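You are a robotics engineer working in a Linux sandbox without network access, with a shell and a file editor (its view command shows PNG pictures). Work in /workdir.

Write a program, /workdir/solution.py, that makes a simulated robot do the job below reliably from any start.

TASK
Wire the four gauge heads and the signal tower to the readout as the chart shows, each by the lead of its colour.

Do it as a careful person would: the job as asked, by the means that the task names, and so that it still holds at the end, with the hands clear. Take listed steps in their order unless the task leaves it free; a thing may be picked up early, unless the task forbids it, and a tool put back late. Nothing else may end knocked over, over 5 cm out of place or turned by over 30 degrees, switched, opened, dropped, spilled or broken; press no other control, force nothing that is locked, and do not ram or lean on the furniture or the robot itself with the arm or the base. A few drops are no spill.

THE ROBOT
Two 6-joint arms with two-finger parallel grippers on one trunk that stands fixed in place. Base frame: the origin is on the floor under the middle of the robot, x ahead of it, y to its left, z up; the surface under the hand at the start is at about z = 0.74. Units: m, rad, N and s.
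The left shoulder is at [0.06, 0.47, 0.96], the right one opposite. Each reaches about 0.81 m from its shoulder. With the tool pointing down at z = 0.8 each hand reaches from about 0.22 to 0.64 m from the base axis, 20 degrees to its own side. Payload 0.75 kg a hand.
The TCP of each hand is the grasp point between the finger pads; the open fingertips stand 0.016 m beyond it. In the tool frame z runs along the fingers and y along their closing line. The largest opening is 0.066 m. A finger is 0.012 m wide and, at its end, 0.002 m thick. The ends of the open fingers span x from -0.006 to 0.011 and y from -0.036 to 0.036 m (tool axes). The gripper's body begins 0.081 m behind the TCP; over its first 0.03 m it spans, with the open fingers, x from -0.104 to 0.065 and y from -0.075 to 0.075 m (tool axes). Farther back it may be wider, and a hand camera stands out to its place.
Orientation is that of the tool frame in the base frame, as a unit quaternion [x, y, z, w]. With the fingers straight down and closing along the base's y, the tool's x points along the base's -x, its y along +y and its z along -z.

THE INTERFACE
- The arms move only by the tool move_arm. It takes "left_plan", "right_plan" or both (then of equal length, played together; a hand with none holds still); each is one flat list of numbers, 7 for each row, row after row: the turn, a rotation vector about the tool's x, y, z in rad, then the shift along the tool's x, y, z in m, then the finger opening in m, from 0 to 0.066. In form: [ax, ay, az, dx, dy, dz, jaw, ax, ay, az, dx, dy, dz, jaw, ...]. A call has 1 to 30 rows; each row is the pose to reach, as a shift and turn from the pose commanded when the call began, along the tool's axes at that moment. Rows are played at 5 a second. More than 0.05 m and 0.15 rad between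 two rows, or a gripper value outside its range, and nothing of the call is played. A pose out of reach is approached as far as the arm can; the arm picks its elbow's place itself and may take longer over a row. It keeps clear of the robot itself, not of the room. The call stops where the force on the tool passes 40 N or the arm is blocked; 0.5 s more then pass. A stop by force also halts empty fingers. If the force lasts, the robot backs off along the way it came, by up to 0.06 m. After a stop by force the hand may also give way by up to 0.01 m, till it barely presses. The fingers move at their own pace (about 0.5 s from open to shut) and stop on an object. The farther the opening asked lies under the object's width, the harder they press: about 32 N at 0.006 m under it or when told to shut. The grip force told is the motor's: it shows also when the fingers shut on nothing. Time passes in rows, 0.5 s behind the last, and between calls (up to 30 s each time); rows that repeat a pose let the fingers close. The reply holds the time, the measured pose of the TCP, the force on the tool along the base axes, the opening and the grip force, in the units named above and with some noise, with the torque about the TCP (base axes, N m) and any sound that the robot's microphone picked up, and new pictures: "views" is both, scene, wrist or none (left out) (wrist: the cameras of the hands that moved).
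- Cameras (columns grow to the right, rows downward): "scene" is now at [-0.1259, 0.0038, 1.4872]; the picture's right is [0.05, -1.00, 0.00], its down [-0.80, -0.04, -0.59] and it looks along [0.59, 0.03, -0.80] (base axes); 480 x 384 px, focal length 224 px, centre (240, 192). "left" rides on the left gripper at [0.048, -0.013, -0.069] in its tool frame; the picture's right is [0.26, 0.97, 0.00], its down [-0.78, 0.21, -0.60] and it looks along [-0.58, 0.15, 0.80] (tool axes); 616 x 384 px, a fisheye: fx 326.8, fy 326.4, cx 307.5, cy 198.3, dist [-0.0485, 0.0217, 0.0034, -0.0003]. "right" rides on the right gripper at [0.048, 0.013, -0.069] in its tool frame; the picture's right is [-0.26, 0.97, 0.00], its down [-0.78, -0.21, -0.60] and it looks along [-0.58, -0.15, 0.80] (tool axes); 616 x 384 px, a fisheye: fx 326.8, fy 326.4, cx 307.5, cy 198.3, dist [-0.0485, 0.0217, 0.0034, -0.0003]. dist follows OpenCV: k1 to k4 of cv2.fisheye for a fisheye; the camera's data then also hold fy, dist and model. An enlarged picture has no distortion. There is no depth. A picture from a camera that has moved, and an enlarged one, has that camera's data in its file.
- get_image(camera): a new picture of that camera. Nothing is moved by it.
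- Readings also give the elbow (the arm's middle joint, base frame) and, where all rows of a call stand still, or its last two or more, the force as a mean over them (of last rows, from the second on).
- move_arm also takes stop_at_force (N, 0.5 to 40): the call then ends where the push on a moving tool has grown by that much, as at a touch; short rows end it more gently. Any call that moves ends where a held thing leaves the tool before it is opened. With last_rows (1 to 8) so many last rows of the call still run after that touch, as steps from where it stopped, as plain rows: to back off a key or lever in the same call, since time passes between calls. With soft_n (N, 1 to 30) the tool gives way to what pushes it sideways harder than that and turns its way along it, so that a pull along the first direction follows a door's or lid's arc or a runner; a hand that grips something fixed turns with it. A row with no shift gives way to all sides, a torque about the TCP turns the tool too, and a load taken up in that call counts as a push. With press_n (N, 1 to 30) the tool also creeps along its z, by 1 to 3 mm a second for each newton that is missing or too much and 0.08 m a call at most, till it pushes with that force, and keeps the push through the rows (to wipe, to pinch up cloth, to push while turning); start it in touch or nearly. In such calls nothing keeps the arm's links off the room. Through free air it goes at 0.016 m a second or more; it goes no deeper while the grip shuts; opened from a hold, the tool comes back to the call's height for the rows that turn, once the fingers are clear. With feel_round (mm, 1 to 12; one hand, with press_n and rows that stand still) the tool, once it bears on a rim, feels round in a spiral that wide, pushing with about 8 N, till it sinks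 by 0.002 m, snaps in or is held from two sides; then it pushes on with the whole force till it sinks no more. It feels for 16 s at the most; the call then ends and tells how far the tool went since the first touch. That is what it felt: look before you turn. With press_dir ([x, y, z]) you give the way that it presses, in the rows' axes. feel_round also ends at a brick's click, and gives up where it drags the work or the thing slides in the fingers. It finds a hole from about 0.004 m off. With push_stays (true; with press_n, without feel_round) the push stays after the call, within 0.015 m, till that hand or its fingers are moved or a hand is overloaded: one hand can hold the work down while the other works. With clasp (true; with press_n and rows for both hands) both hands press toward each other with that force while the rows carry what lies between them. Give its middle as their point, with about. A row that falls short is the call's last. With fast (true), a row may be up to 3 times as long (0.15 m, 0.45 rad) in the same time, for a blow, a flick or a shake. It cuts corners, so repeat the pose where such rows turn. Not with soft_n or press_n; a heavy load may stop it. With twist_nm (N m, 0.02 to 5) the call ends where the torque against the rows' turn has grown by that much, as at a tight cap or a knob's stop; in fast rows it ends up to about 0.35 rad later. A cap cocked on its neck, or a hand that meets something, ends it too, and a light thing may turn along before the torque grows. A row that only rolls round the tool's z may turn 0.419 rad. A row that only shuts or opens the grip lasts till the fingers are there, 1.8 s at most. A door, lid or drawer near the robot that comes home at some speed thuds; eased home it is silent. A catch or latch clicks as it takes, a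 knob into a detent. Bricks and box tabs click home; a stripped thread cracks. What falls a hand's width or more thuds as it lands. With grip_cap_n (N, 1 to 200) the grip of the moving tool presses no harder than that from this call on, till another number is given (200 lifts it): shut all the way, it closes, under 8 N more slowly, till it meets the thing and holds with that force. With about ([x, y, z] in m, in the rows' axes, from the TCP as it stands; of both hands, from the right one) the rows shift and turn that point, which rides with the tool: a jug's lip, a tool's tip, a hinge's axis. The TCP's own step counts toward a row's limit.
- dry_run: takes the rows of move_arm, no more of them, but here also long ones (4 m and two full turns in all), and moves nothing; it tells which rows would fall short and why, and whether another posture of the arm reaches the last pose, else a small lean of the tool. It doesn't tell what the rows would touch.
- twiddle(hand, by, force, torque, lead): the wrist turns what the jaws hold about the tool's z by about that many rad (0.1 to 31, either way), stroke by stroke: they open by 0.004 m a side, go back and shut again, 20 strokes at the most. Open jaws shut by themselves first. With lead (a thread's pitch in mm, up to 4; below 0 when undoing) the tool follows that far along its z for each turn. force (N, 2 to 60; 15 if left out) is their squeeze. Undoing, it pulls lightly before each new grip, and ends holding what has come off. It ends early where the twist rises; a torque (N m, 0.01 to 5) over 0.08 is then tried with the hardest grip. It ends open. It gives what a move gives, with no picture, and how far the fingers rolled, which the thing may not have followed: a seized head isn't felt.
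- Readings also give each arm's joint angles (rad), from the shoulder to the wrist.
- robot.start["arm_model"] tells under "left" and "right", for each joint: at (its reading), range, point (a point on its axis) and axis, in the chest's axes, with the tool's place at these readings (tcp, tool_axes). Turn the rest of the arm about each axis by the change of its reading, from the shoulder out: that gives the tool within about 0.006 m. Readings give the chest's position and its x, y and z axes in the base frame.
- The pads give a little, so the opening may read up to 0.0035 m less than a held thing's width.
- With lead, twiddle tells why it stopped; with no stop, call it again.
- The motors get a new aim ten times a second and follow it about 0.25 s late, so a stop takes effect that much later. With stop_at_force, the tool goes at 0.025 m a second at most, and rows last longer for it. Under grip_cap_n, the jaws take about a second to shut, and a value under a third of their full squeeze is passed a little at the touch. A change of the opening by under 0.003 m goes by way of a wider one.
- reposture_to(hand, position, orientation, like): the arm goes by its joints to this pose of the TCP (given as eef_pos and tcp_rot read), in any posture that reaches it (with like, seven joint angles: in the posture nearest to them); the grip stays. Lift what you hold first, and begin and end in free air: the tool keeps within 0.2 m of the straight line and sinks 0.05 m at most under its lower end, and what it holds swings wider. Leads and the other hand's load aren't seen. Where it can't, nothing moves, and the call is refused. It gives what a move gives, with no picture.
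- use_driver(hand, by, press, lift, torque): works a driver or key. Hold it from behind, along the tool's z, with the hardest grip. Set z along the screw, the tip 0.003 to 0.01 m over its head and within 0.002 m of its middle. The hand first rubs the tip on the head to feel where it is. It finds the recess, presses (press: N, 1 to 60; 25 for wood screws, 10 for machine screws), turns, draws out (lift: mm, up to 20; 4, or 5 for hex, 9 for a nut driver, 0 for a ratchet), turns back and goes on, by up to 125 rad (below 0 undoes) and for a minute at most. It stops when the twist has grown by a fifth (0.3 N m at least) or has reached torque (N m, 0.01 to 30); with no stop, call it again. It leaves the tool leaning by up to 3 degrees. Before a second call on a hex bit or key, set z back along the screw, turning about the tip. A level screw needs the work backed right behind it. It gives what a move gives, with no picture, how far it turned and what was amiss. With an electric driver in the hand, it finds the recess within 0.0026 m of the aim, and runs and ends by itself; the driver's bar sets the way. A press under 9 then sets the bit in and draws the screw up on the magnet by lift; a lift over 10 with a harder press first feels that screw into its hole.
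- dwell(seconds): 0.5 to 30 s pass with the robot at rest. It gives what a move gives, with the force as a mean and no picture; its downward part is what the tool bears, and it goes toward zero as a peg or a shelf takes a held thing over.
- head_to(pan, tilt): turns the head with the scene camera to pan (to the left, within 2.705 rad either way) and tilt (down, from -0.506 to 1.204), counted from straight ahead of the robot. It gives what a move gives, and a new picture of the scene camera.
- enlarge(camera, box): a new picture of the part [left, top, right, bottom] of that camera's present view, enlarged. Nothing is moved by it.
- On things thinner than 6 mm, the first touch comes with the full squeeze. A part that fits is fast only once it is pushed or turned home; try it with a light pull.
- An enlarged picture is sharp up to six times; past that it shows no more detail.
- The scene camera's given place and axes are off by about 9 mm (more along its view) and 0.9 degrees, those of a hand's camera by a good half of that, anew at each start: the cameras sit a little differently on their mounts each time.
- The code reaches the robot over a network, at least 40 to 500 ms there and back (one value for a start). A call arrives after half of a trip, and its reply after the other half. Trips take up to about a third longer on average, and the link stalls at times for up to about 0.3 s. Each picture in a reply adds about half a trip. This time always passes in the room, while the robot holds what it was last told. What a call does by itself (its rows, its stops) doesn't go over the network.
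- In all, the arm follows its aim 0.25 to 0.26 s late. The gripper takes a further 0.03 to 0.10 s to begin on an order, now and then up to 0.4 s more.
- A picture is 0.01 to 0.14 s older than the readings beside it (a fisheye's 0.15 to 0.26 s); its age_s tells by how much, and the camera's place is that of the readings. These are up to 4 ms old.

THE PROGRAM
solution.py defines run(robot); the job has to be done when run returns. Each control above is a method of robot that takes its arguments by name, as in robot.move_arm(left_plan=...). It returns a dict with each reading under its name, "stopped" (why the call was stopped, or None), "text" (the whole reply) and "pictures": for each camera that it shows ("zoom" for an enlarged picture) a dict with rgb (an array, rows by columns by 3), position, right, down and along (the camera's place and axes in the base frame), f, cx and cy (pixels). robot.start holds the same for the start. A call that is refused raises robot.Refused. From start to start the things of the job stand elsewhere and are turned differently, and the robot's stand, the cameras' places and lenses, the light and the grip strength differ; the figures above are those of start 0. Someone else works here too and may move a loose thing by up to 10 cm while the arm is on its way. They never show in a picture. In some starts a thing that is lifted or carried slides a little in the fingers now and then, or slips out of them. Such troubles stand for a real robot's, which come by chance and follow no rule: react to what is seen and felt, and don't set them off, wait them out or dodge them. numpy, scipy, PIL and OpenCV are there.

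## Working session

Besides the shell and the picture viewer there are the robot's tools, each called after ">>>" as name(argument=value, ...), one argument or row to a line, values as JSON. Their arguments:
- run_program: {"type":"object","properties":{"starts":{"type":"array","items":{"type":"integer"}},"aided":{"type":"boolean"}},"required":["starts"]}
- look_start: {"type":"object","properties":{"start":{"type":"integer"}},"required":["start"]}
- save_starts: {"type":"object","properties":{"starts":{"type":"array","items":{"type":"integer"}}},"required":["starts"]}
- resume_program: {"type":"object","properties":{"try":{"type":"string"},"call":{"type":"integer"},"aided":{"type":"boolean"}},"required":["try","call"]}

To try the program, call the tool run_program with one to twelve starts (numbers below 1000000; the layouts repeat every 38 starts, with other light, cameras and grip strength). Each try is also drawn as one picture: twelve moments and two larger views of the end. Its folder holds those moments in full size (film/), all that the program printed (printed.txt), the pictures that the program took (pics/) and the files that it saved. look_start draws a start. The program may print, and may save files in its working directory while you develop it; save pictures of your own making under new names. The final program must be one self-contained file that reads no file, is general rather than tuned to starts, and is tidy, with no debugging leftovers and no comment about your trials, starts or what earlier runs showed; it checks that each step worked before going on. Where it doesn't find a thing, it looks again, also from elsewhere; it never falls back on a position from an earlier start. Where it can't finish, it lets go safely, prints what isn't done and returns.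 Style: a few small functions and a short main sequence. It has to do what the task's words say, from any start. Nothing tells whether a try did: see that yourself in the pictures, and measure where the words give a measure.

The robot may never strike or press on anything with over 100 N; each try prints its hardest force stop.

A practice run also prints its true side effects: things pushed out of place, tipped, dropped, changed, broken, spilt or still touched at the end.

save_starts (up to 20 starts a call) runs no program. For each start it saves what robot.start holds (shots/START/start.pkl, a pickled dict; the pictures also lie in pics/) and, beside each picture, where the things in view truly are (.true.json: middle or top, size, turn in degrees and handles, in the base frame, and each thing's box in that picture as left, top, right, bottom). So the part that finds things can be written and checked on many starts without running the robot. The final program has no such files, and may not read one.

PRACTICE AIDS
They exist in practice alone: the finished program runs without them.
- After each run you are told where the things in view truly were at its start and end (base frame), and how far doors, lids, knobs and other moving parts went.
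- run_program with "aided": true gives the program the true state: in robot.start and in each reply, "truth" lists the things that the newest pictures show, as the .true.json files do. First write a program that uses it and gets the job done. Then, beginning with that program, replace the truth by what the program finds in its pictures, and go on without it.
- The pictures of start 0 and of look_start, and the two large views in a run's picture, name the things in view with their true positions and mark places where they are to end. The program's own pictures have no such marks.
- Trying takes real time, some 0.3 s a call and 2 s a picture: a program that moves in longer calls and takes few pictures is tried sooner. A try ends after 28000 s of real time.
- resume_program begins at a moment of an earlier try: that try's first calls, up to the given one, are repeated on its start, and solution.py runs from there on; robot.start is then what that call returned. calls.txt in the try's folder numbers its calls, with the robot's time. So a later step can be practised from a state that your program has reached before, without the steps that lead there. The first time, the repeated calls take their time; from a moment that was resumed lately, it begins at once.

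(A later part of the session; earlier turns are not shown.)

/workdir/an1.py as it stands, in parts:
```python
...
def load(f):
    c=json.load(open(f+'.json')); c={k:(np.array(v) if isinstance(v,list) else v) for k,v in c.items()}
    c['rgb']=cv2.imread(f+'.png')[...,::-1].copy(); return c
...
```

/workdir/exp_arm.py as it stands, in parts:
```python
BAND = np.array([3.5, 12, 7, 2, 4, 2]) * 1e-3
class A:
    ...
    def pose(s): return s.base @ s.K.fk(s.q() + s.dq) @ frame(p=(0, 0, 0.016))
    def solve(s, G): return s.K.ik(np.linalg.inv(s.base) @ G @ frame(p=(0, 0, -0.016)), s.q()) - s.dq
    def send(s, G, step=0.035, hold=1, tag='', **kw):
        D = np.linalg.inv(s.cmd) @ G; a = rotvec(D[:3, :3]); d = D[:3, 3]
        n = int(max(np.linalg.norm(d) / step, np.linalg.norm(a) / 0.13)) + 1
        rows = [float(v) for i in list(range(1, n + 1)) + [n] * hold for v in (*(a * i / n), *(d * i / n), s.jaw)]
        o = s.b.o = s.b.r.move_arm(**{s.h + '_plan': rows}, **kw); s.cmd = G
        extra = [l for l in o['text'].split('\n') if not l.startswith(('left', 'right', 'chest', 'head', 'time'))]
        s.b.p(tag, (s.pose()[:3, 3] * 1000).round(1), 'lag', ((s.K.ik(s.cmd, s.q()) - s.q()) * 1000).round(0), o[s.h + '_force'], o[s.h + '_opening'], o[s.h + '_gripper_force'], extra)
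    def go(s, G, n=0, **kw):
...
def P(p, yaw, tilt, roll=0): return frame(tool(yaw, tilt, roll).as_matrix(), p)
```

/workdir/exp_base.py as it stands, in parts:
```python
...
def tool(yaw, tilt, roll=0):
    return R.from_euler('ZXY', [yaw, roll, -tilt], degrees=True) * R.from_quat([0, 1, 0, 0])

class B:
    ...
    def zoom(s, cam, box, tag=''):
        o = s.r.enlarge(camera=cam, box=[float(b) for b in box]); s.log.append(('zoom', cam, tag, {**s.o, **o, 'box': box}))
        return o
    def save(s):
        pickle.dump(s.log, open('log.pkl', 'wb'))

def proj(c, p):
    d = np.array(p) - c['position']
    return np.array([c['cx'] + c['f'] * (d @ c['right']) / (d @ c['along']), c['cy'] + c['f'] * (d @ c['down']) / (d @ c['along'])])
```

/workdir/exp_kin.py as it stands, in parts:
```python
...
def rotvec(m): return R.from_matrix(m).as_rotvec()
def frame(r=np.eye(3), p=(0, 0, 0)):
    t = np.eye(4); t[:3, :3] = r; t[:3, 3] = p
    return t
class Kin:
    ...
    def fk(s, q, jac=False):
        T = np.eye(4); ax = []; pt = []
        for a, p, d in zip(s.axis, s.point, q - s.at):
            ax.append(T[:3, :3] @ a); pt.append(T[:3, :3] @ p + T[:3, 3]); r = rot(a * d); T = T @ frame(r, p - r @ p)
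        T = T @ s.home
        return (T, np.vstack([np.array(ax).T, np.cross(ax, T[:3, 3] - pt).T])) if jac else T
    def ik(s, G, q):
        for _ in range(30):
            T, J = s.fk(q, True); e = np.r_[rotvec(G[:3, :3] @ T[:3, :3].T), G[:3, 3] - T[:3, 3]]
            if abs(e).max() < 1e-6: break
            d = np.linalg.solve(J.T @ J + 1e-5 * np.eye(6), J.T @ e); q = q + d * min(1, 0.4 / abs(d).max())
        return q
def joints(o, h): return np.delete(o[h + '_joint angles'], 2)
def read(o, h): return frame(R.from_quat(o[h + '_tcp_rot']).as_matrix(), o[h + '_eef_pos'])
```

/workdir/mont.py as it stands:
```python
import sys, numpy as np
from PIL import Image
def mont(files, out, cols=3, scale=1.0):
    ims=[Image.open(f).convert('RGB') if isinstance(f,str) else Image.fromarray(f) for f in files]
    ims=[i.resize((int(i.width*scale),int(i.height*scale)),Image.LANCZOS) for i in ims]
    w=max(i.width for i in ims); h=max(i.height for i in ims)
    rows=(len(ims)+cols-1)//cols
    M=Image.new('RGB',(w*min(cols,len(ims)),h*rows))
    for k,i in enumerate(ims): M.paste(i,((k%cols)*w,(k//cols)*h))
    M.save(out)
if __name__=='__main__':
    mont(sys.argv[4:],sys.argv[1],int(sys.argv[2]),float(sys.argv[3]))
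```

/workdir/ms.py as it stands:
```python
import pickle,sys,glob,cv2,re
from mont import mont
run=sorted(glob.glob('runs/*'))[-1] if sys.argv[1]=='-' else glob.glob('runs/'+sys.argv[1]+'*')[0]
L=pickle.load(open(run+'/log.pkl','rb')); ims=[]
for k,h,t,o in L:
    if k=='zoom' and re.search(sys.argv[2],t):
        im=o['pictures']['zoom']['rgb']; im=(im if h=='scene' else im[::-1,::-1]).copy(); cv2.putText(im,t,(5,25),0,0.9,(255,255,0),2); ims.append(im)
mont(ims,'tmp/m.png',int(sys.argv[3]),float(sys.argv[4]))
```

View /workdir/tmp/m.png

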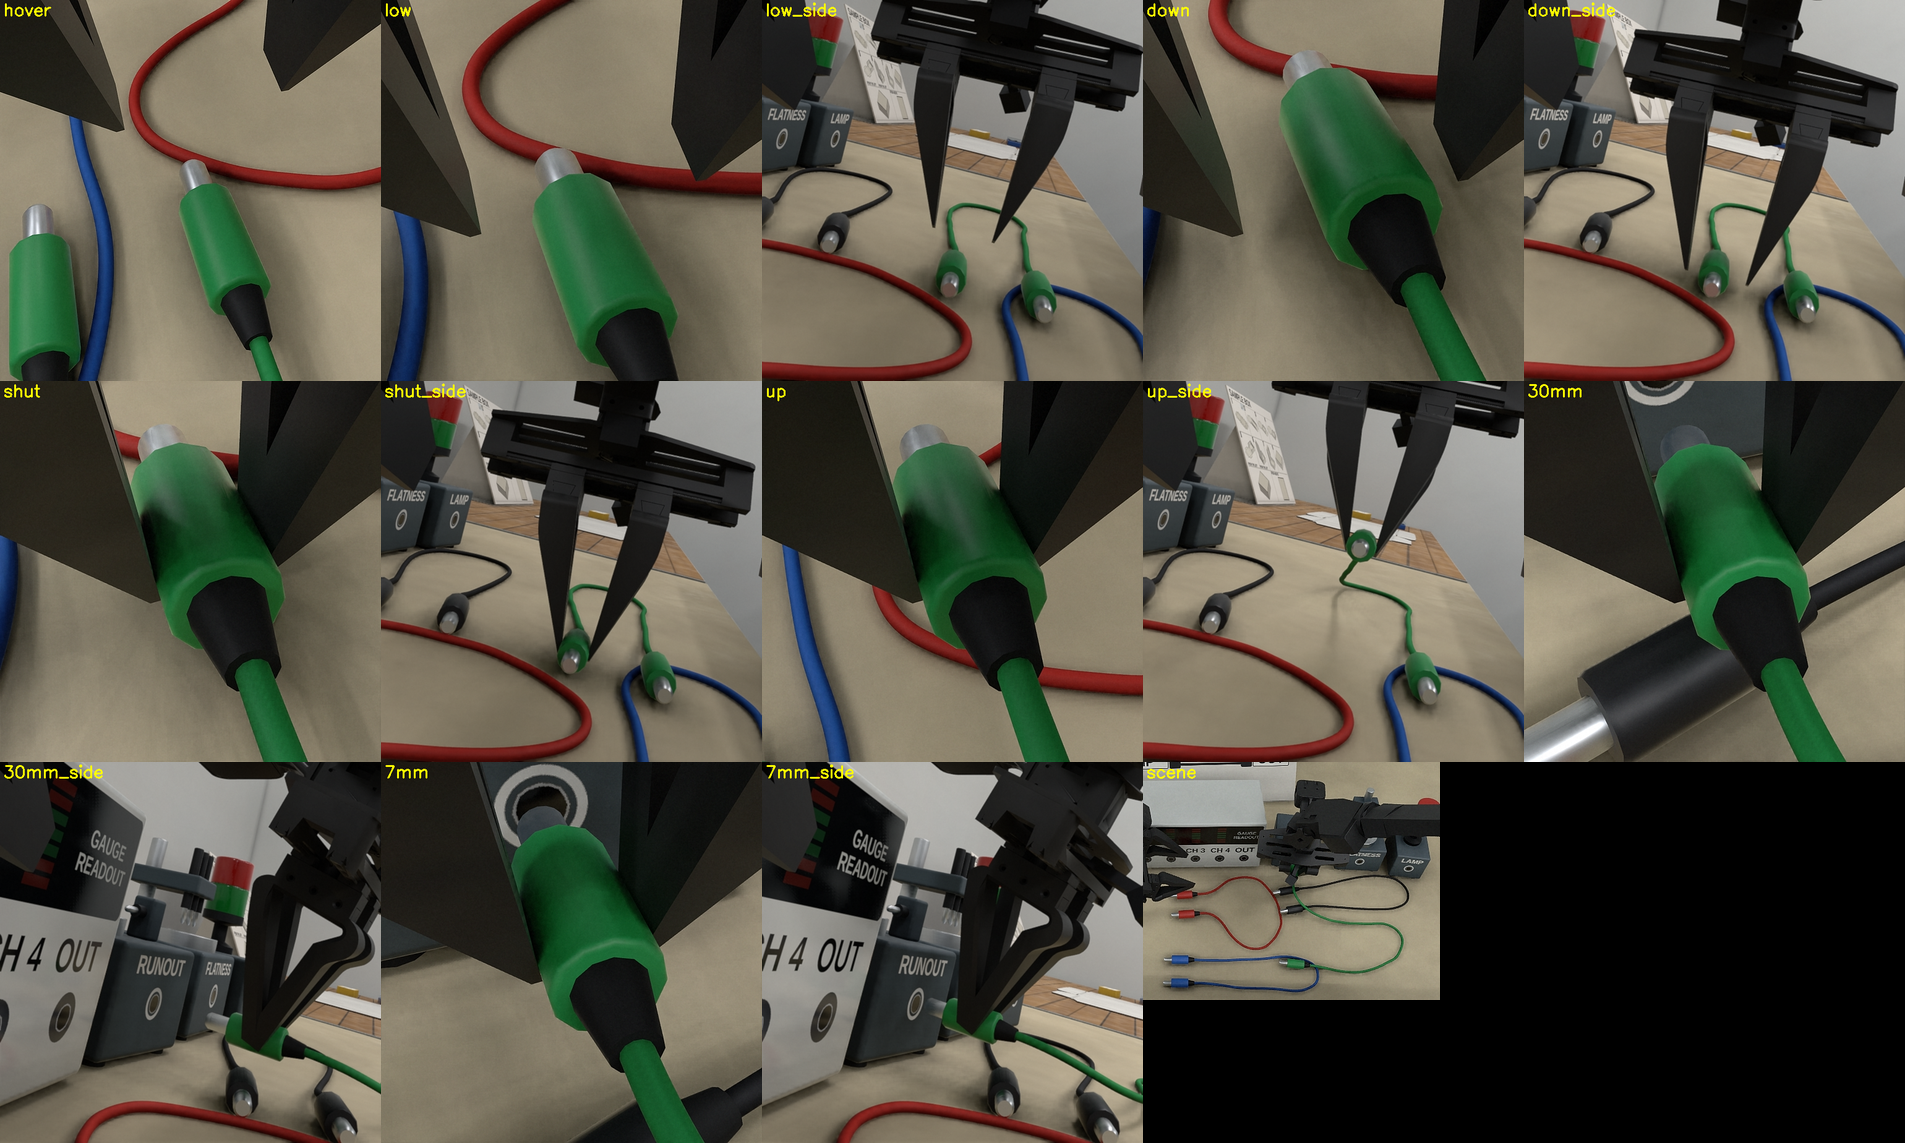

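```bash
cd /workdir; cat exp_base.py exp_kin.py exp_arm.py - > solution.py <<'EOF'

def run(robot):
    b = B(robot); c = robot.start['pictures']['scene']
    a = A(b, 'right', [0.5, -0.1, -0.7, -1.3, 2.1, 4.7], [4, -1, -7]); l = A(b, 'left', [1.6, .3, .1, -6.3, 0, -.2], [0, -6, -3])
    box = [228, 115, 388, 275]
    def shots(tag):
        b.zoom('right', box, tag); b.zoom('left', [268, 50, 368, 150], tag + '_side')
    l.go(P([0.34, 0.02, 0.83], -90, 62))
    a.jaw = 0.03
    a.go(P([0.354, -0.158, 0.80], 93, 20), 1)
    a.go(P([0.354, -0.158, 0.765], 93, 20), 1)
    a.go(P([0.354, -0.158, 0.743], 93, 20), 0, step=0.006)
    a.jaw = 0; a.send(a.cmd, hold=3, tag='shut')
    a.go(P([0.354, -0.158, 0.80], 93, 20), step=0.015)
    S = np.array([0.5232, -0.1743, 0.770]); n = np.array([np.cos(-.105), np.sin(-.105), 0]); dz = np.array([0, 0, -0.004])
    a.go(P(S - 0.07 * n + [0, 0, 0.03], -6, 20))
    l.go(P([0.44, 0.02, 0.82], -78, 68))
    a.go(P(S - 0.055 * n + dz, -6, 20), 1)
    a.go(P(S - 0.032 * n + dz, -6, 20), 4); shots('7mm')
    d = [float(v) for v in a.pose()[:3, :3].T @ n]
    for f in (4, 8, 12, 16, 20):
        a.send(a.cmd, hold=8, press_n=f, press_dir=d, tag='press%d' % f); shots('p%d' % f)
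    a.jaw = 0.03; a.send(a.cmd, hold=3, tag='open'); shots('open')
    b.save()
EOF
```

```text
(no output)
```

>>> run_program(
  starts=[0],
  aided=true,
)

```text
start 0: the program ran to its end; ended at 48 s after 37 calls; force stops 0; side effects: ro readout is still touched; picture: runs/008_start0/film.png
truly, at the start (base frame, m): blue lead middle [0.29, -0.102, 0.743]; blue plug middle [0.262, 0.031, 0.747], turned 175.0 degrees; blue plug middle [0.306, 0.033, 0.747], turned 26.0 degrees; yellow lead middle [0.328, 0.363, 0.743]; yellow plug middle [0.367, 0.232, 0.747], turned 30.0 degrees; yellow plug middle [0.406, 0.25, 0.747], turned -157.0 degrees; green lead middle [0.345, -0.294, 0.743]; green plug middle [0.31, -0.162, 0.747], turned 177.0 degrees; green plug middle [0.354, -0.158, 0.747], turned 15.0 degrees; red lead middle [0.419, -0.081, 0.743]; red plug middle [0.401, 0.027, 0.747], turned -176.0 degrees; red plug middle [0.444, 0.033, 0.747], turned 177.0 degrees; black lead middle [0.468, -0.293, 0.743]; black plug middle [0.421, -0.168, 0.747], turned -171.0 degrees; black plug middle [0.463, -0.157, 0.747], turned 17.0 degrees; gauge readout middle [0.574, 0.018, 0.8], turned -86.0 degrees
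truly, at the end (base frame, m): blue lead middle [0.29, -0.102, 0.743]; blue plug middle [0.262, 0.031, 0.747], turned 175.0 degrees; blue plug middle [0.306, 0.033, 0.747], turned 26.0 degrees; yellow lead middle [0.328, 0.363, 0.743]; yellow plug middle [0.367, 0.232, 0.747], turned 30.0 degrees; yellow plug middle [0.406, 0.25, 0.747], turned -157.0 degrees; green lead middle [0.387, -0.268, 0.746]; green plug middle [0.308, -0.161, 0.748], turned -4.0 degrees; green plug middle [0.496, -0.134, 0.75], turned -149.0 degrees; red lead middle [0.419, -0.081, 0.743]; red plug middle [0.401, 0.027, 0.747], turned -176.0 degrees; red plug middle [0.444, 0.033, 0.747], turned 176.0 degrees; black lead middle [0.468, -0.293, 0.743]; black plug middle [0.421, -0.168, 0.747], turned -171.0 degrees; black plug middle [0.463, -0.157, 0.747], turned 17.0 degrees; runout head middle [0.573, -0.177, 0.787], turned -103.0 degrees
```

```bash
cd /workdir; tail -12 runs/008_start0/out.txt; python3 ms.py - . 6 0.5
```

```text
goal [ 491.4 -170.9  766. ]
 [ 490.3 -170.9  763.1] lag [-2.  4. -4. -6.  2. -0.] [-2.0, -3.3, 1.6] 0.0134 32.3 []
 trim [ 489.4 -172.3  762.9] lag [ -2. -14.   9. -15. -10.   5.] [-1.4, -0.6, 0.4] 0.0134 32.3 []
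 trim [ 492.3 -170.5  763.7] lag [ -2. -21.  11. -10.  -4.   4.] [2.1, 1.6, -2.0] 0.0134 31.7 []
 trim [ 490.7 -171.6  763. ] lag [ -2. -27.  13.  -0.   0.  -0.] [3.1, 2.0, -2.9] 0.0134 31.9 []
 trim [ 490.  -171.   765.5] lag [ -2. -28.  14. -11.  -7.   5.] [2.2, 1.9, -2.5] 0.0134 31.8 []
press4 [ 502.2 -168.1  773.7] lag [ 13. -38.  68. -38. -36.  50.] [-8.9, -4.8, 1.4] 0.0134 32.0 []
press8 [ 502.6 -165.8  772.6] lag [ 12. -47.  84. -50. -48.  60.] [-11.8, -5.8, 1.6] 0.0134 32.2 []
press12 [ 502.8 -162.6  770.9] lag [  9. -60. 104. -61. -62.  74.] [-15.2, -5.9, 2.5] 0.0134 31.5 []
press16 [ 503.4 -158.8  768.7] lag [  6. -77. 131. -73. -81.  88.] [-19.5, -6.6, 1.9] 0.0134 31.9 []
press20 [ 512.3 -147.8  767.3] lag [   6. -115.  203.  -98. -103.  136.] [-18.5, -3.3, 0.3] 0.0134 31.7 []
open [ 520.9 -152.1  769.9] lag [  18. -115.  207.  -79.  -92.  166.] [-13.9, -3.2, 2.2] 0.0291 0.1 []
```

View /workdir/tmp/m.png

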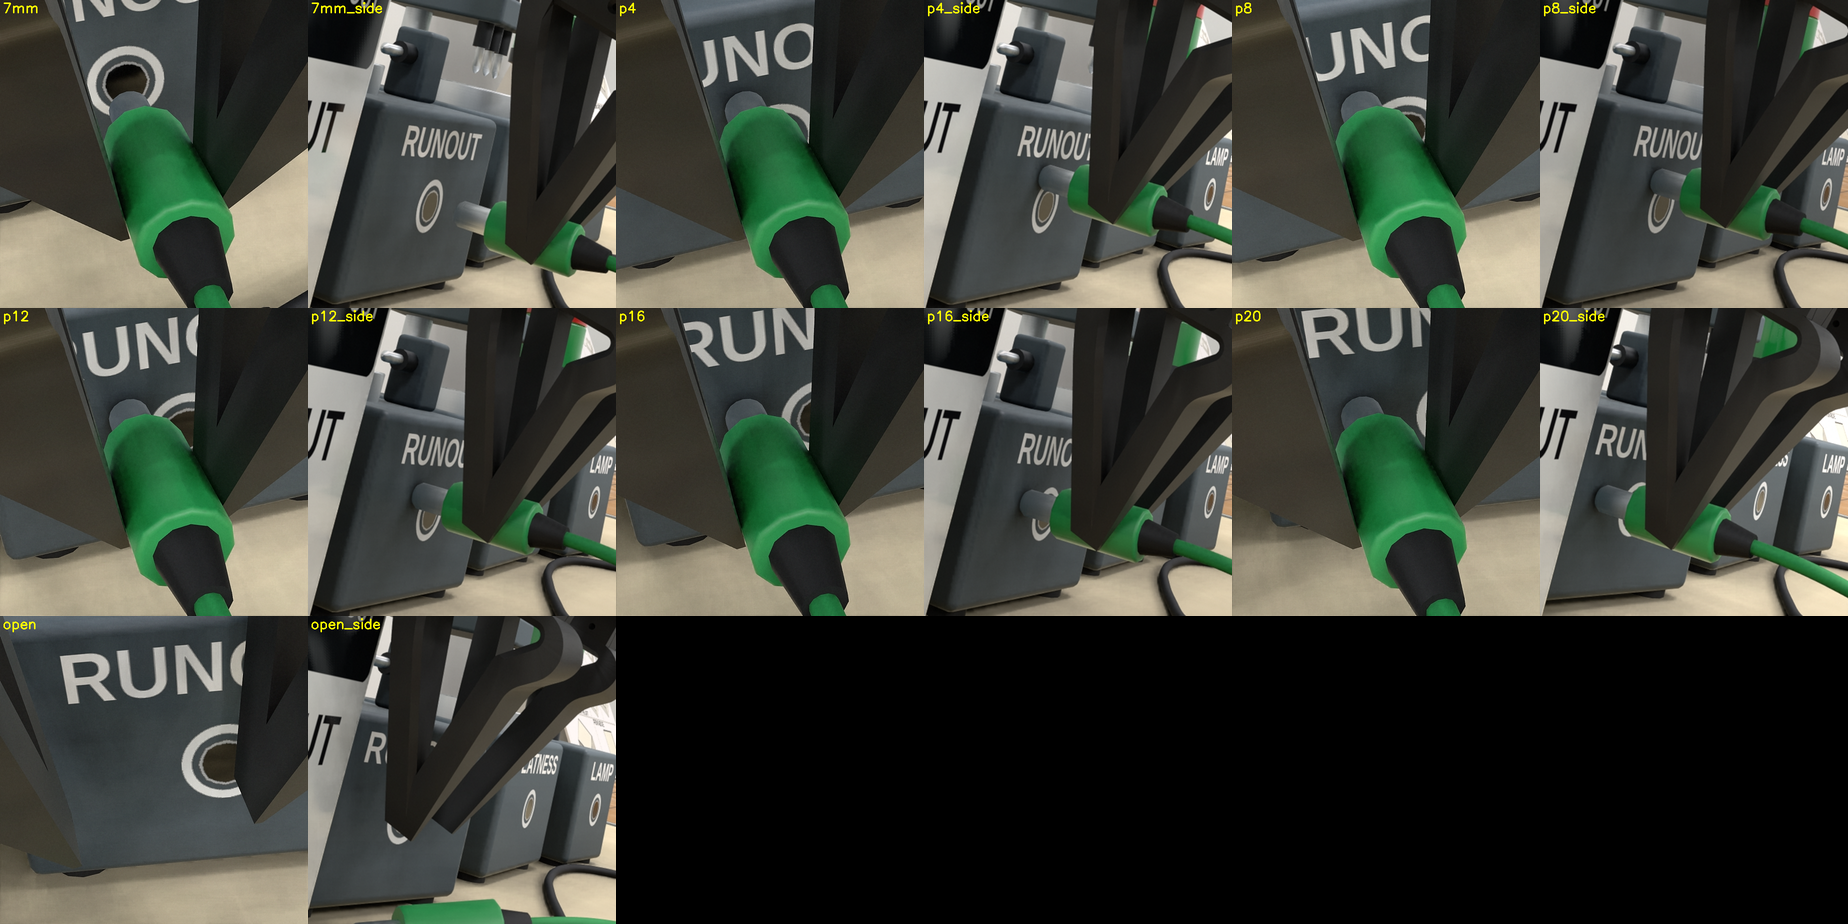

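```bash
cd /workdir; cat exp_base.py exp_kin.py - > solution.py <<'EOF'

def run(robot):
    b = B(robot); out = {'model': robot.start['arm_model'], 'chest': robot.start['chest position'], 'rec': []}
    K = {}; q0 = {}; cur = {}
    for h, p in (('right', [0.44, -0.12, 0.83]), ('left', [0.42, 0.35, 0.83])):
        K[h] = Kin(robot.start['arm_model'][h], robot.start['chest position'])
        b.go(h, p, tool(0, 22), hold=2)
        cur[h] = frame(tool(0, 22).as_matrix(), p); q0[h] = K[h].ik(cur[h], joints(b.o, h))
    def step(dq, j):
        plans = {}
        for h in K:
            G = K[h].fk(q0[h] + dq); D = np.linalg.inv(cur[h]) @ G; cur[h] = G
            plans[h + '_plan'] = [float(v) for v in (*rotvec(D[:3, :3]), *D[:3, 3], 0.066)]
        o = robot.move_arm(**plans)
        out['rec'].append((j, {h: q0[h] + dq for h in K}, o))
    for i in range(12): step(np.zeros(6), -1)
    for j in range(6):
        for a in [*range(1, 11), *range(9, -11, -1), *range(-9, 1)]:
            step(np.eye(6)[j] * a * [0.0015, 0.004, 0.002, 0.002, 0.002, 0.002][j], j)
    pickle.dump(out, open('rec.pkl', 'wb'))
EOF
cat > an4.py <<'EOF'
import pickle,numpy as np,cv2,sys
from scipy.spatial.transform import Rotation as R
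exec(open('exp_kin.py').read())
np.set_printoptions(precision=2,suppress=True,linewidth=160)
D=pickle.load(open(sys.argv[1]+'/rec.pkl','rb')); rec=D['rec']
im=np.full((1200,1800,3),255,'u1')
for k,h in enumerate(('right','left')):
    K=Kin(D['model'][h],D['chest']); qc=np.array([r[1][h] for r in rec]); qr=np.array([joints(r[2],h) for r in rec]); qi=np.array([K.ik(read(r[2],h),joints(r[2],h)) for r in rec])
    tau=np.array([K.fk(q,True)[1].T@np.r_[r[2][h+'_torque'],r[2][h+'_force']] for q,r in zip(qr,rec)])
    print(h,'K',np.array([np.polyfit((qc-qr)[12+40*j:52+40*j,j],-tau[12+40*j:52+40*j,j],1)[0] for j in range(6)]))
    print(' ik-raw std',((qi-qr)*1000).std(0),'mean',((qi-qr)*1000).mean(0))
    e=np.array([np.r_[rotvec(read(r[2],h)[:3,:3]@K.fk(q)[:3,:3].T),(read(r[2],h)-K.fk(q))[:3,3]] for q,r in zip(qr,rec)])*1000
    print(' pose-fk std',e.std(0),e.mean(0)); print(np.array([r[2][h+'_eef_pos'] for r in rec[:12]]).T*1000)
    for j in range(6):
        for v,col in ((qc,(0,160,0)),(qr,(0,0,255))):
            p=np.stack([10+900*k+np.arange(len(v))*3.5,100+200*j-(v[:,j]-qc[0,j])*[4000,2200,4000,4000,4000,4000][j]],1).astype('i4'); cv2.polylines(im,[p],False,col,1,cv2.LINE_AA)
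cv2.imwrite('tmp/m.png',im)
EOF
```

```text
(no output)
```

>>> run_program(
  starts=[0],
  aided=true,
)

```text
start 0: the program ran to its end; ended at 240 s after 254 calls; force stops 0; side effects: none; picture: runs/009_start0/film.png
truly, at the start (base frame, m): blue lead middle [0.29, -0.102, 0.743]; blue plug middle [0.262, 0.031, 0.747], turned 175.0 degrees; blue plug middle [0.306, 0.033, 0.747], turned 26.0 degrees; yellow lead middle [0.328, 0.363, 0.743]; yellow plug middle [0.367, 0.232, 0.747], turned 30.0 degrees; yellow plug middle [0.406, 0.25, 0.747], turned -157.0 degrees; green lead middle [0.345, -0.294, 0.743]; green plug middle [0.31, -0.162, 0.747], turned 177.0 degrees; green plug middle [0.354, -0.158, 0.747], turned 15.0 degrees; red lead middle [0.419, -0.081, 0.743]; red plug middle [0.401, 0.027, 0.747], turned -176.0 degrees; red plug middle [0.444, 0.033, 0.747], turned 177.0 degrees; black lead middle [0.468, -0.293, 0.743]; black plug middle [0.421, -0.168, 0.747], turned -171.0 degrees; black plug middle [0.463, -0.157, 0.747], turned 17.0 degrees; gauge readout middle [0.574, 0.018, 0.8], turned -86.0 degrees
truly, at the end (base frame, m): blue lead middle [0.29, -0.102, 0.743]; blue plug middle [0.262, 0.031, 0.747], turned 175.0 degrees; blue plug middle [0.306, 0.033, 0.747], turned 26.0 degrees; yellow lead middle [0.328, 0.363, 0.743]; yellow plug middle [0.367, 0.232, 0.747], turned 30.0 degrees; yellow plug middle [0.406, 0.25, 0.747], turned -157.0 degrees; green lead middle [0.345, -0.294, 0.743]; green plug middle [0.31, -0.162, 0.747], turned 177.0 degrees; green plug middle [0.354, -0.158, 0.747], turned 15.0 degrees; red lead middle [0.419, -0.081, 0.743]; red plug middle [0.401, 0.027, 0.747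], turned -176.0 degrees; red plug middle [0.444, 0.033, 0.747], turned 177.0 degrees; black lead middle [0.468, -0.293, 0.743]; black plug middle [0.421, -0.168, 0.747], turned -171.0 degrees; black plug middle [0.463, -0.157, 0.747], turned 17.0 degrees; runout head middle [0.568, -0.179, 0.787], turned -96.0 degrees
```

```bash
cd /workdir; python3 an4.py runs/009_start0
```

```text
right K [78.45 38.72 96.63  9.13 42.46  2.2 ]
 ik-raw std [0.69 0.75 1.1  1.43 1.34 1.59] mean [ 0.24  0.34 -0.44  0.53 -0.01 -0.52]
 pose-fk std [1.12 1.08 1.21 0.29 0.29 0.37] [ 0.18  0.27  0.43 -0.07  0.21 -0.07]
[[ 437.   437.1  437.2  437.3  437.4  437.5  437.7  437.8  437.9  437.9  438.   438.1]
 [-119.4 -119.3 -119.2 -119.1 -119.  -119.  -118.6 -118.6 -118.5 -118.5 -118.4 -118.4]
 [ 832.7  832.8  832.8  832.8  832.8  832.8  832.9  832.9  832.9  832.9  832.9  832.8]]
left K [ 11.05  41.04 101.53  -4.41  14.23   1.38]
 ik-raw std [0.8  0.65 0.92 2.67 1.21 3.03] mean [-0.12 -0.01  0.15 -0.81 -0.31  0.61]
 pose-fk std [0.95 1.12 1.1  0.26 0.28 0.25] [ 0.12 -0.3  -0.01  0.04  0.07 -0.  ]
[[420.4 420.3 420.1 420.  419.9 419.9 419.8 419.7 419.7 419.6 419.5 419.3]
 [345.6 345.7 345.7 345.8 346.  346.1 346.1 346.1 346.2 346.2 346.2 346.1]
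 [834.6 834.5 834.3 834.3 833.8 833.8 833.7 833.6 833.5 833.4 833.3 833.1]]
```

View /workdir/tmp/m.png

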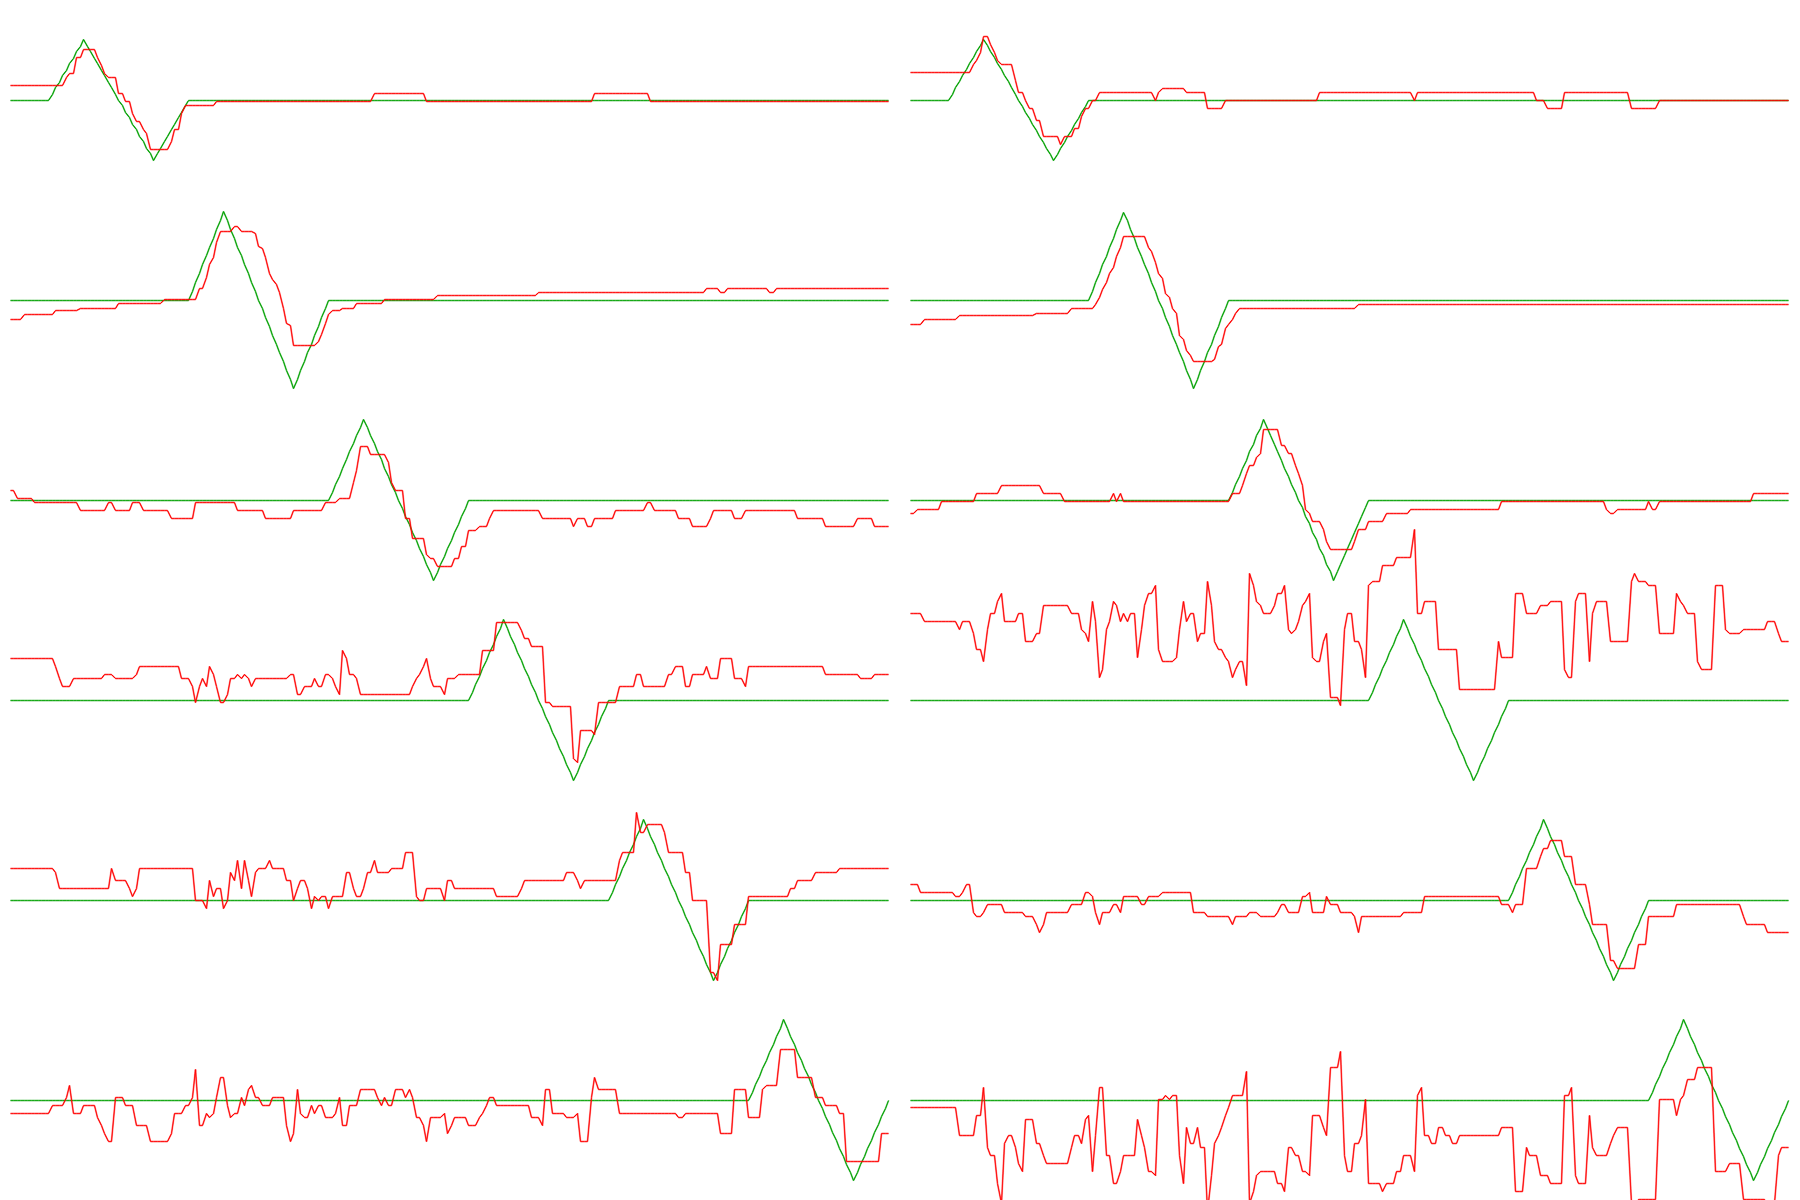

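```bash
cd /workdir; cat > exp_arm2.py <<'EOF'

STIFF = np.array([80, 80, 100, 20, 30, 20.])
class A2(A):
    def __init__(s, *a):
        super().__init__(*a); s.hi = BAND.copy(); s.lo = -BAND.copy(); s.rec = []
    def send(s, G, **kw):
        q0 = s.q(); super().send(G, **kw); s.rec.append((kw.get('tag'), q0, s.q(), s.K.ik(s.cmd, s.q()), s.b.o))
    def step(s, G, push=None, learn=True, **kw):
        q0 = s.q(); q = s.solve(G); e = q - q0; way = np.clip(e / 0.0015, -1, 1)
        lag = (s.hi + s.lo) / 2 + way * (s.hi - s.lo) / 2
        ff = 0
        if push is not None:
            ff = s.K.fk(q, True)[1].T @ np.r_[np.cross(G[:3, 2] * 0.012, push), push] / STIFF
        s.send(s.K.fk(q + lag + ff), **kw)
        if learn and push is None:
            miss = q - s.q(); g = np.array([.5, .8, .6, .3, .3, .3])
            up = way > 0.5; dn = way < -0.5
            s.hi += g * miss * np.where(up, 1, 0.3); s.lo += g * miss * np.where(dn, 1, 0.3)
            s.hi = np.maximum(s.hi, s.lo)
        err = (s.pose() - G)[:3, 3]; s.b.p('      err', (err * 1000).round(1))
        return np.linalg.norm(err)
    def go(s, G, n=0, **kw):
        e = s.step(G, **kw)
        for i in range(n):
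            if e < 0.0008: break
            e = s.step(G, tag=' trim')
EOF
cat exp_base.py exp_kin.py exp_arm.py exp_arm2.py - > solution.py <<'EOF'

def run(robot):
    b = B(robot); c = robot.start['pictures']['scene']
    a = A2(b, 'right', [0.5, -0.1, -0.7, -1.3, 2.1, 4.7], [4, -1, -7]); l = A(b, 'left', [1.6, .3, .1, -6.3, 0, -.2], [0, -6, -3])
    box = [228, 115, 388, 275]
    def shots(tag):
        b.zoom('right', box, tag); b.zoom('left', [268, 50, 368, 150], tag + '_side')
    l.go(P([0.34, 0.02, 0.83], -90, 62))
    a.jaw = 0.03
    a.go(P([0.354, -0.158, 0.80], 93, 20), 1)
    a.go(P([0.354, -0.158, 0.765], 93, 20), 1)
    a.go(P([0.354, -0.158, 0.743], 93, 20), 0, step=0.006)
    a.jaw = 0; a.send(a.cmd, hold=3, tag='shut')
    a.go(P([0.354, -0.158, 0.80], 93, 20), step=0.015)
    S = np.array([0.5232, -0.1743, 0.770]); n = np.array([np.cos(-.105), np.sin(-.105), 0]); dz = np.array([0, 0, -0.0052])
    a.go(P(S - 0.07 * n + [0, 0, 0.03], -6, 20))
    l.go(P([0.44, 0.02, 0.82], -78, 68))
    G = lambda gap: P(S - (0.0227 + gap) * n + dz, -6, 20)
    for gap in (0.03, 0.02, 0.012, 0.008, 0.005): a.go(G(gap), 0, tag='gap%g' % gap, step=0.004)
    a.go(G(0.002), 4); shots('2mm')
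    for gap in (-0.002, -0.005, -0.008, -0.011, -0.013):
        a.go(G(gap), 0, tag='gap%g' % gap, step=0.002, learn=False); shots('%g' % gap)
    for f in (3, 6, 9, 12):
        a.step(G(-0.013), push=f * n, tag='push%d' % f); shots('p%d' % f)
    a.step(G(-0.013), learn=False)
    q = a.q()
    for j in range(6):
        for sg in (1, -1): a.send(a.K.fk(q + np.eye(6)[j] * sg * 0.035), tag='id%d' % j)
    a.send(a.K.fk(q))
    a.jaw = 0.03; a.send(a.cmd, hold=3, tag='open'); shots('open')
    b.save(); pickle.dump((a.rec, robot.start['arm_model']), open('rec.pkl', 'wb'))
EOF
```

```text
(no output)
```

>>> run_program(
  starts=[0],
  aided=true,
)

```text
start 0: the program ran to its end; ended at 68 s after 62 calls; force stops 0; side effects: none; picture: runs/010_start0/film.png
truly, at the start (base frame, m): blue lead middle [0.29, -0.102, 0.743]; blue plug middle [0.262, 0.031, 0.747], turned 175.0 degrees; blue plug middle [0.306, 0.033, 0.747], turned 26.0 degrees; yellow lead middle [0.328, 0.363, 0.743]; yellow plug middle [0.367, 0.232, 0.747], turned 30.0 degrees; yellow plug middle [0.406, 0.25, 0.747], turned -157.0 degrees; green lead middle [0.345, -0.294, 0.743]; green plug middle [0.31, -0.162, 0.747], turned 177.0 degrees; green plug middle [0.354, -0.158, 0.747], turned 15.0 degrees; red lead middle [0.419, -0.081, 0.743]; red plug middle [0.401, 0.027, 0.747], turned -176.0 degrees; red plug middle [0.444, 0.033, 0.747], turned 177.0 degrees; black lead middle [0.468, -0.293, 0.743]; black plug middle [0.421, -0.168, 0.747], turned -171.0 degrees; black plug middle [0.463, -0.157, 0.747], turned 17.0 degrees; gauge readout middle [0.574, 0.018, 0.8], turned -86.0 degrees
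truly, at the end (base frame, m): blue lead middle [0.29, -0.102, 0.743]; blue plug middle [0.262, 0.031, 0.747], turned 175.0 degrees; blue plug middle [0.306, 0.033, 0.747], turned 26.0 degrees; yellow lead middle [0.328, 0.363, 0.743]; yellow plug middle [0.367, 0.232, 0.747], turned 30.0 degrees; yellow plug middle [0.406, 0.25, 0.747], turned -157.0 degrees; green lead middle [0.382, -0.264, 0.747]; green plug middle [0.308, -0.161, 0.748], turned -3.0 degrees; green plug middle [0.517, -0.172, 0.769], turned 74.0 degrees; red lead middle [0.419, -0.081, 0.743]; red plug middle [0.401, 0.027, 0.747], turned -176.0 degrees; red plug middle [0.444, 0.033, 0.747], turned 176.0 degrees; black lead middle [0.468, -0.293, 0.743]; black plug middle [0.421, -0.168, 0.747], turned -169.0 degrees; black plug middle [0.463, -0.157, 0.747], turned 17.0 degrees; runout head middle [0.574, -0.178, 0.787], turned -96.0 degrees
```

```bash
cd /workdir; grep -A200 gap0.03 runs/010_start0/out.txt | grep -v '^id' | tr -s ' '; python3 ms.py - . 8 0.39;  python3 -c "
import pickle,numpy as np
from scipy.spatial.transform import Rotation as R
exec(open('exp_kin.py').read())
np.set_printoptions(precision=2,suppress=True,linewidth=160)
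rec,m=pickle.load(open('runs/010_start0/rec.pkl','rb')); K=Kin(m['right'],[0,0,.96])
lag=np.array([r[3]-r[2] for r in rec[-25:]]); tau=np.array([K.fk(r[2],True)[1].T@np.r_[r[4]['right_torque'],r[4]['right_force']] for r in rec[-25:]])
for j in range(6): print(j,np.polyfit(lag[:,j],-tau[:,j],1),np.corrcoef(lag[:,j],-tau[:,j])[0,1])
"
```

```text
gap0.03 [ 469.8 -167.3 764.5] lag [ -3. 6. -5. -13. -5. 7.] [-2.1, -2.6, 0.5] 0.0134 32.0 []
 err [-1. 1.5 -0.3]
gap0.02 [ 480.2 -168.9 764.9] lag [-4. 7. -6. -4. 2. -0.] [-2.7, -1.7, 1.5] 0.0134 32.1 []
 err [-0.5 0.9 0.1]
gap0.012 [ 488.8 -170.6 764.5] lag [-2. 6. -4. -9. 1. 4.] [-3.8, -1.9, 0.9] 0.0134 32.4 []
 err [ 0.1 0.1 -0.3]
gap0.008 [ 492.4 -171.3 764.1] lag [ -1. 5. -5. -14. 3. 5.] [-2.8, -2.6, 0.5] 0.0134 31.8 []
 err [-0.3 -0.2 -0.7]
gap0.005 [ 494.9 -170.9 764.4] lag [-5. 3. -1. -6. -6. -4.] [-3.0, -3.2, 1.1] 0.0134 32.0 []
 err [-0.8 0.5 -0.4]
 [ 498.6 -171.6 764.8] lag [ -4. 2. 1. -6. -10. 3.] [-2.7, -3.3, 1.4] 0.0134 32.1 []
 err [-0.1 0.1 0. ]
gap-0.002 [ 500.8 -172.9 764. ] lag [-5. 5. -8. -4. -1. -0.] [-4.8, -3.7, 0.7] 0.0134 31.6 []
 err [-1.8 -0.8 -0.8]
gap-0.005 [ 502.8 -174.2 763.9] lag [ -4. 7. -11. -8. -1. -2.] [-5.6, -4.7, 1.1] 0.0134 31.6 []
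 err [-2.8 -1.8 -0.9]
gap-0.008 [ 504.2 -174.3 763.8] lag [ -6. 9. -17. -7. 0. -9.] [-7.2, -4.6, 2.3] 0.0134 32.4 []
 err [-4.4 -1.6 -1. ]
gap-0.011 [ 507. -174.3 764.1] lag [ -6. 9. -14. -10. -4. -8.] [-9.3, -6.6, 4.1] 0.0134 31.9 []
 err [-4.6 -1.3 -0.7]
gap-0.013 [ 508. -174.3 763.6] lag [ -8. 7. -12. -16. -11. -8.] [-11.7, -6.9, 5.9] 0.0134 32.4 []
 err [-5.6 -1. -1.2]
push3 [ 510.5 -174.9 763.9] lag [-18. -0. -15. -29. -25. 0.] [-11.9, -5.9, 1.4] 0.0134 32.2 []
 err [-3.1 -1.6 -0.9]
push6 [ 513. -174.9 764. ] lag [-30. -7. -23. -29. -26. -11.] [-17.5, -6.8, -1.2] 0.0134 32.6 ['heard: snap']
 err [-0.5 -1.6 -0.8]
push9 [ 515.2 -173.2 765.5] lag [-44. -19. -23. -39. -31. -8.] [-16.7, -4.9, -4.7] 0.0134 31.9 []
 err [1.6 0.1 0.7]
push12 [ 521.6 -172.3 768. ] lag [-54. -36. -24. -32. -18. -17.] [-12.6, 0.5, -7.3] 0.0134 32.0 []
 err [8. 0.9 3.2]
 [ 519.7 -173.2 766.6] lag [ 7. -10. 8. 7. 19. 9.] [11.7, 6.0, -3.8] 0.0134 31.9 []
 err [6.1 0. 1.8]
 [ 519.6 -173.8 763.8] lag [ 3. -6. 2. -8. 1. 14.] [4.0, 2.2, -4.5] 0.0134 31.9 []
open [ 519.2 -173.9 763.8] lag [ 3. -5. 2. -11. 0. 7.] [1.2, 0.0, -0.5] 0.0294 0.1 []
0 [66.53  0.15] 0.9615593089190301
1 [131.5   -0.03] 0.6418313360891208
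2 [235.76  -0.37] 0.9507355353644812
3 [52.58  0.37] 0.934304766976915
4 [110.8    0.05] 0.8303906644718246
5 [ 9.24 -0.02] 0.8436146021129398
```

View /workdir/tmp/m.png

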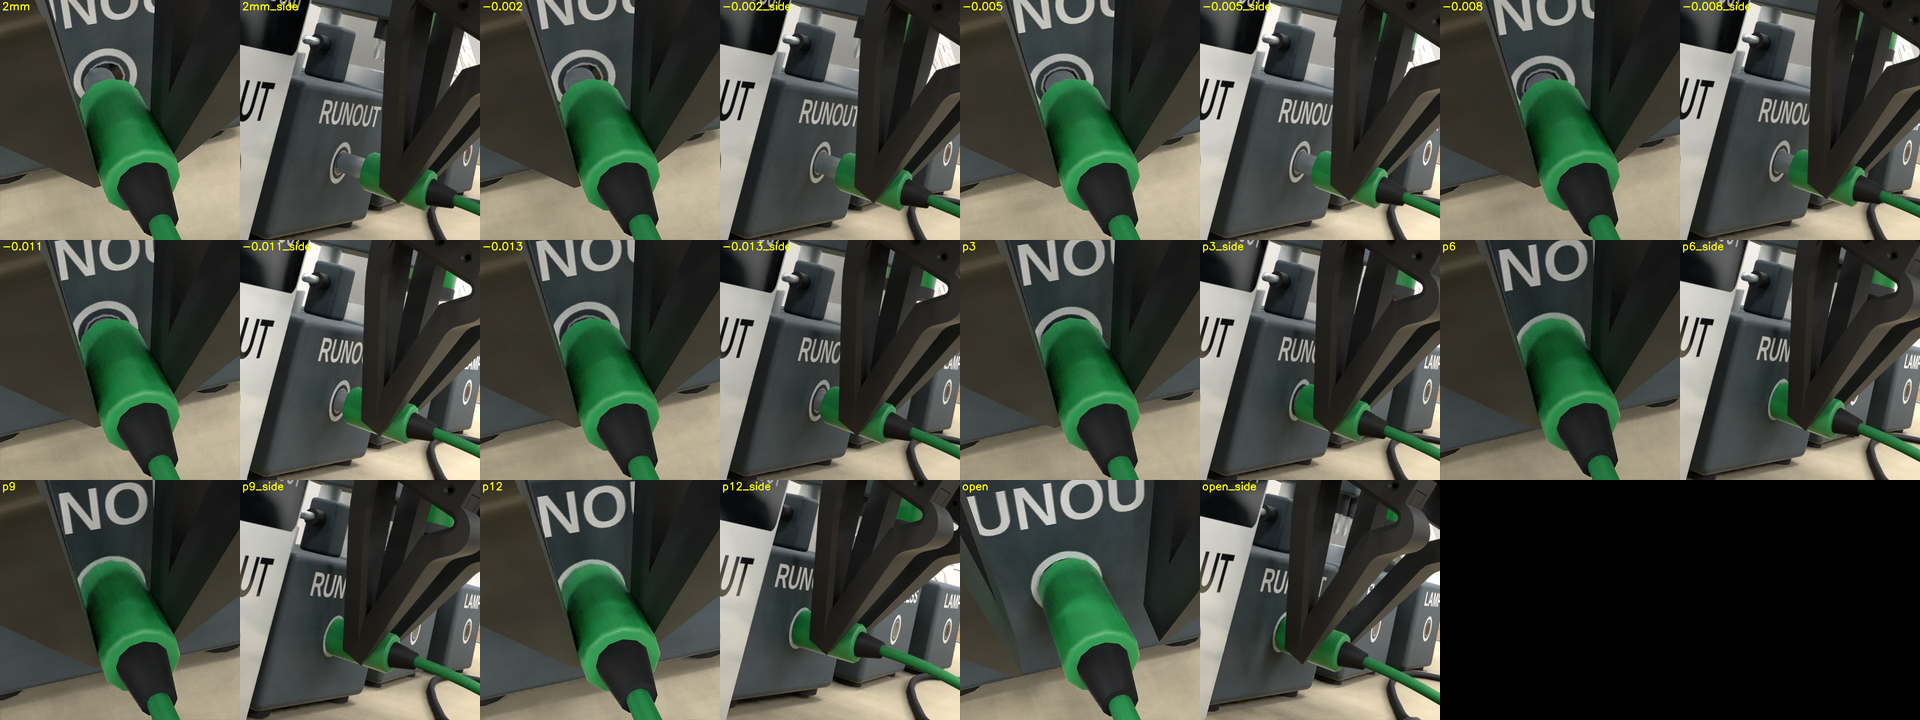

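```bash
cd /workdir
cat exp_base.py exp_kin.py - > solution.py <<'EOF'

def survey(robot, cam, corners):
    uv = np.array([proj(cam, p) for p in corners])
    lo = np.clip(np.floor(uv.min(0)), 0, None); n = np.ceil((np.minimum(uv.max(0), (480, 384)) - lo) / (80, 64)).astype(int)
    lo = np.minimum(lo, (480, 384) - n * (80, 64))
    tiles = [[robot.enlarge(camera='scene', box=[float(v) for v in (lo[0] + 80 * i, lo[1] + 64 * j, lo[0] + 80 * i + 80, lo[1] + 64 * j + 64)])['pictures']['zoom'] for i in range(n[0])] for j in range(n[1])]
    return {**tiles[0][0], 'rgb': np.vstack([np.hstack([t['rgb'] for t in row]) for row in tiles])}

def run(robot):
    b = B(robot)
    b.log.append(('start', '', '', robot.start))
    b.go('right', [0.3, -0.5, 1.05], tool(0, 0))
    b.go('left', [0.3, 0.5, 1.05], tool(0, 0))
    c = robot.head_to(pan=0, tilt=0.9)['pictures']['scene']
    b.log.append(('survey', '', '', survey(robot, c, [(0.2, 0.52, 0.74), (0.2, -0.52, 0.74), (0.8, 0, 1.05)])))
    for h, sg in (('left', 1), ('right', -1)):
        for x, y, z, yaw, tilt, roll in ((.27, .2, 1.0, -10, 36, -10), (.42, .3, .96, -65, 20, 0), (.33, .35, .86, 0, 15, -20), (.33, .2, .84, 0, 20, 0), (.34, .05, .84, 0, 20, -25), (.3, .1, .88, -45, 25, 0), (.3, .12, .88, 50, 20, 0), (.4, .15, .96, 70, 15, 0)):
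            b.go(h, [x, sg * y, z], tool(sg * yaw, tilt, sg * roll), hold=2, views='wrist', tag='cal')
        b.go(h, [0.3, sg * 0.5, 1.05], tool(0, 0))
    b.save()
EOF
```

```text
(no output)
```

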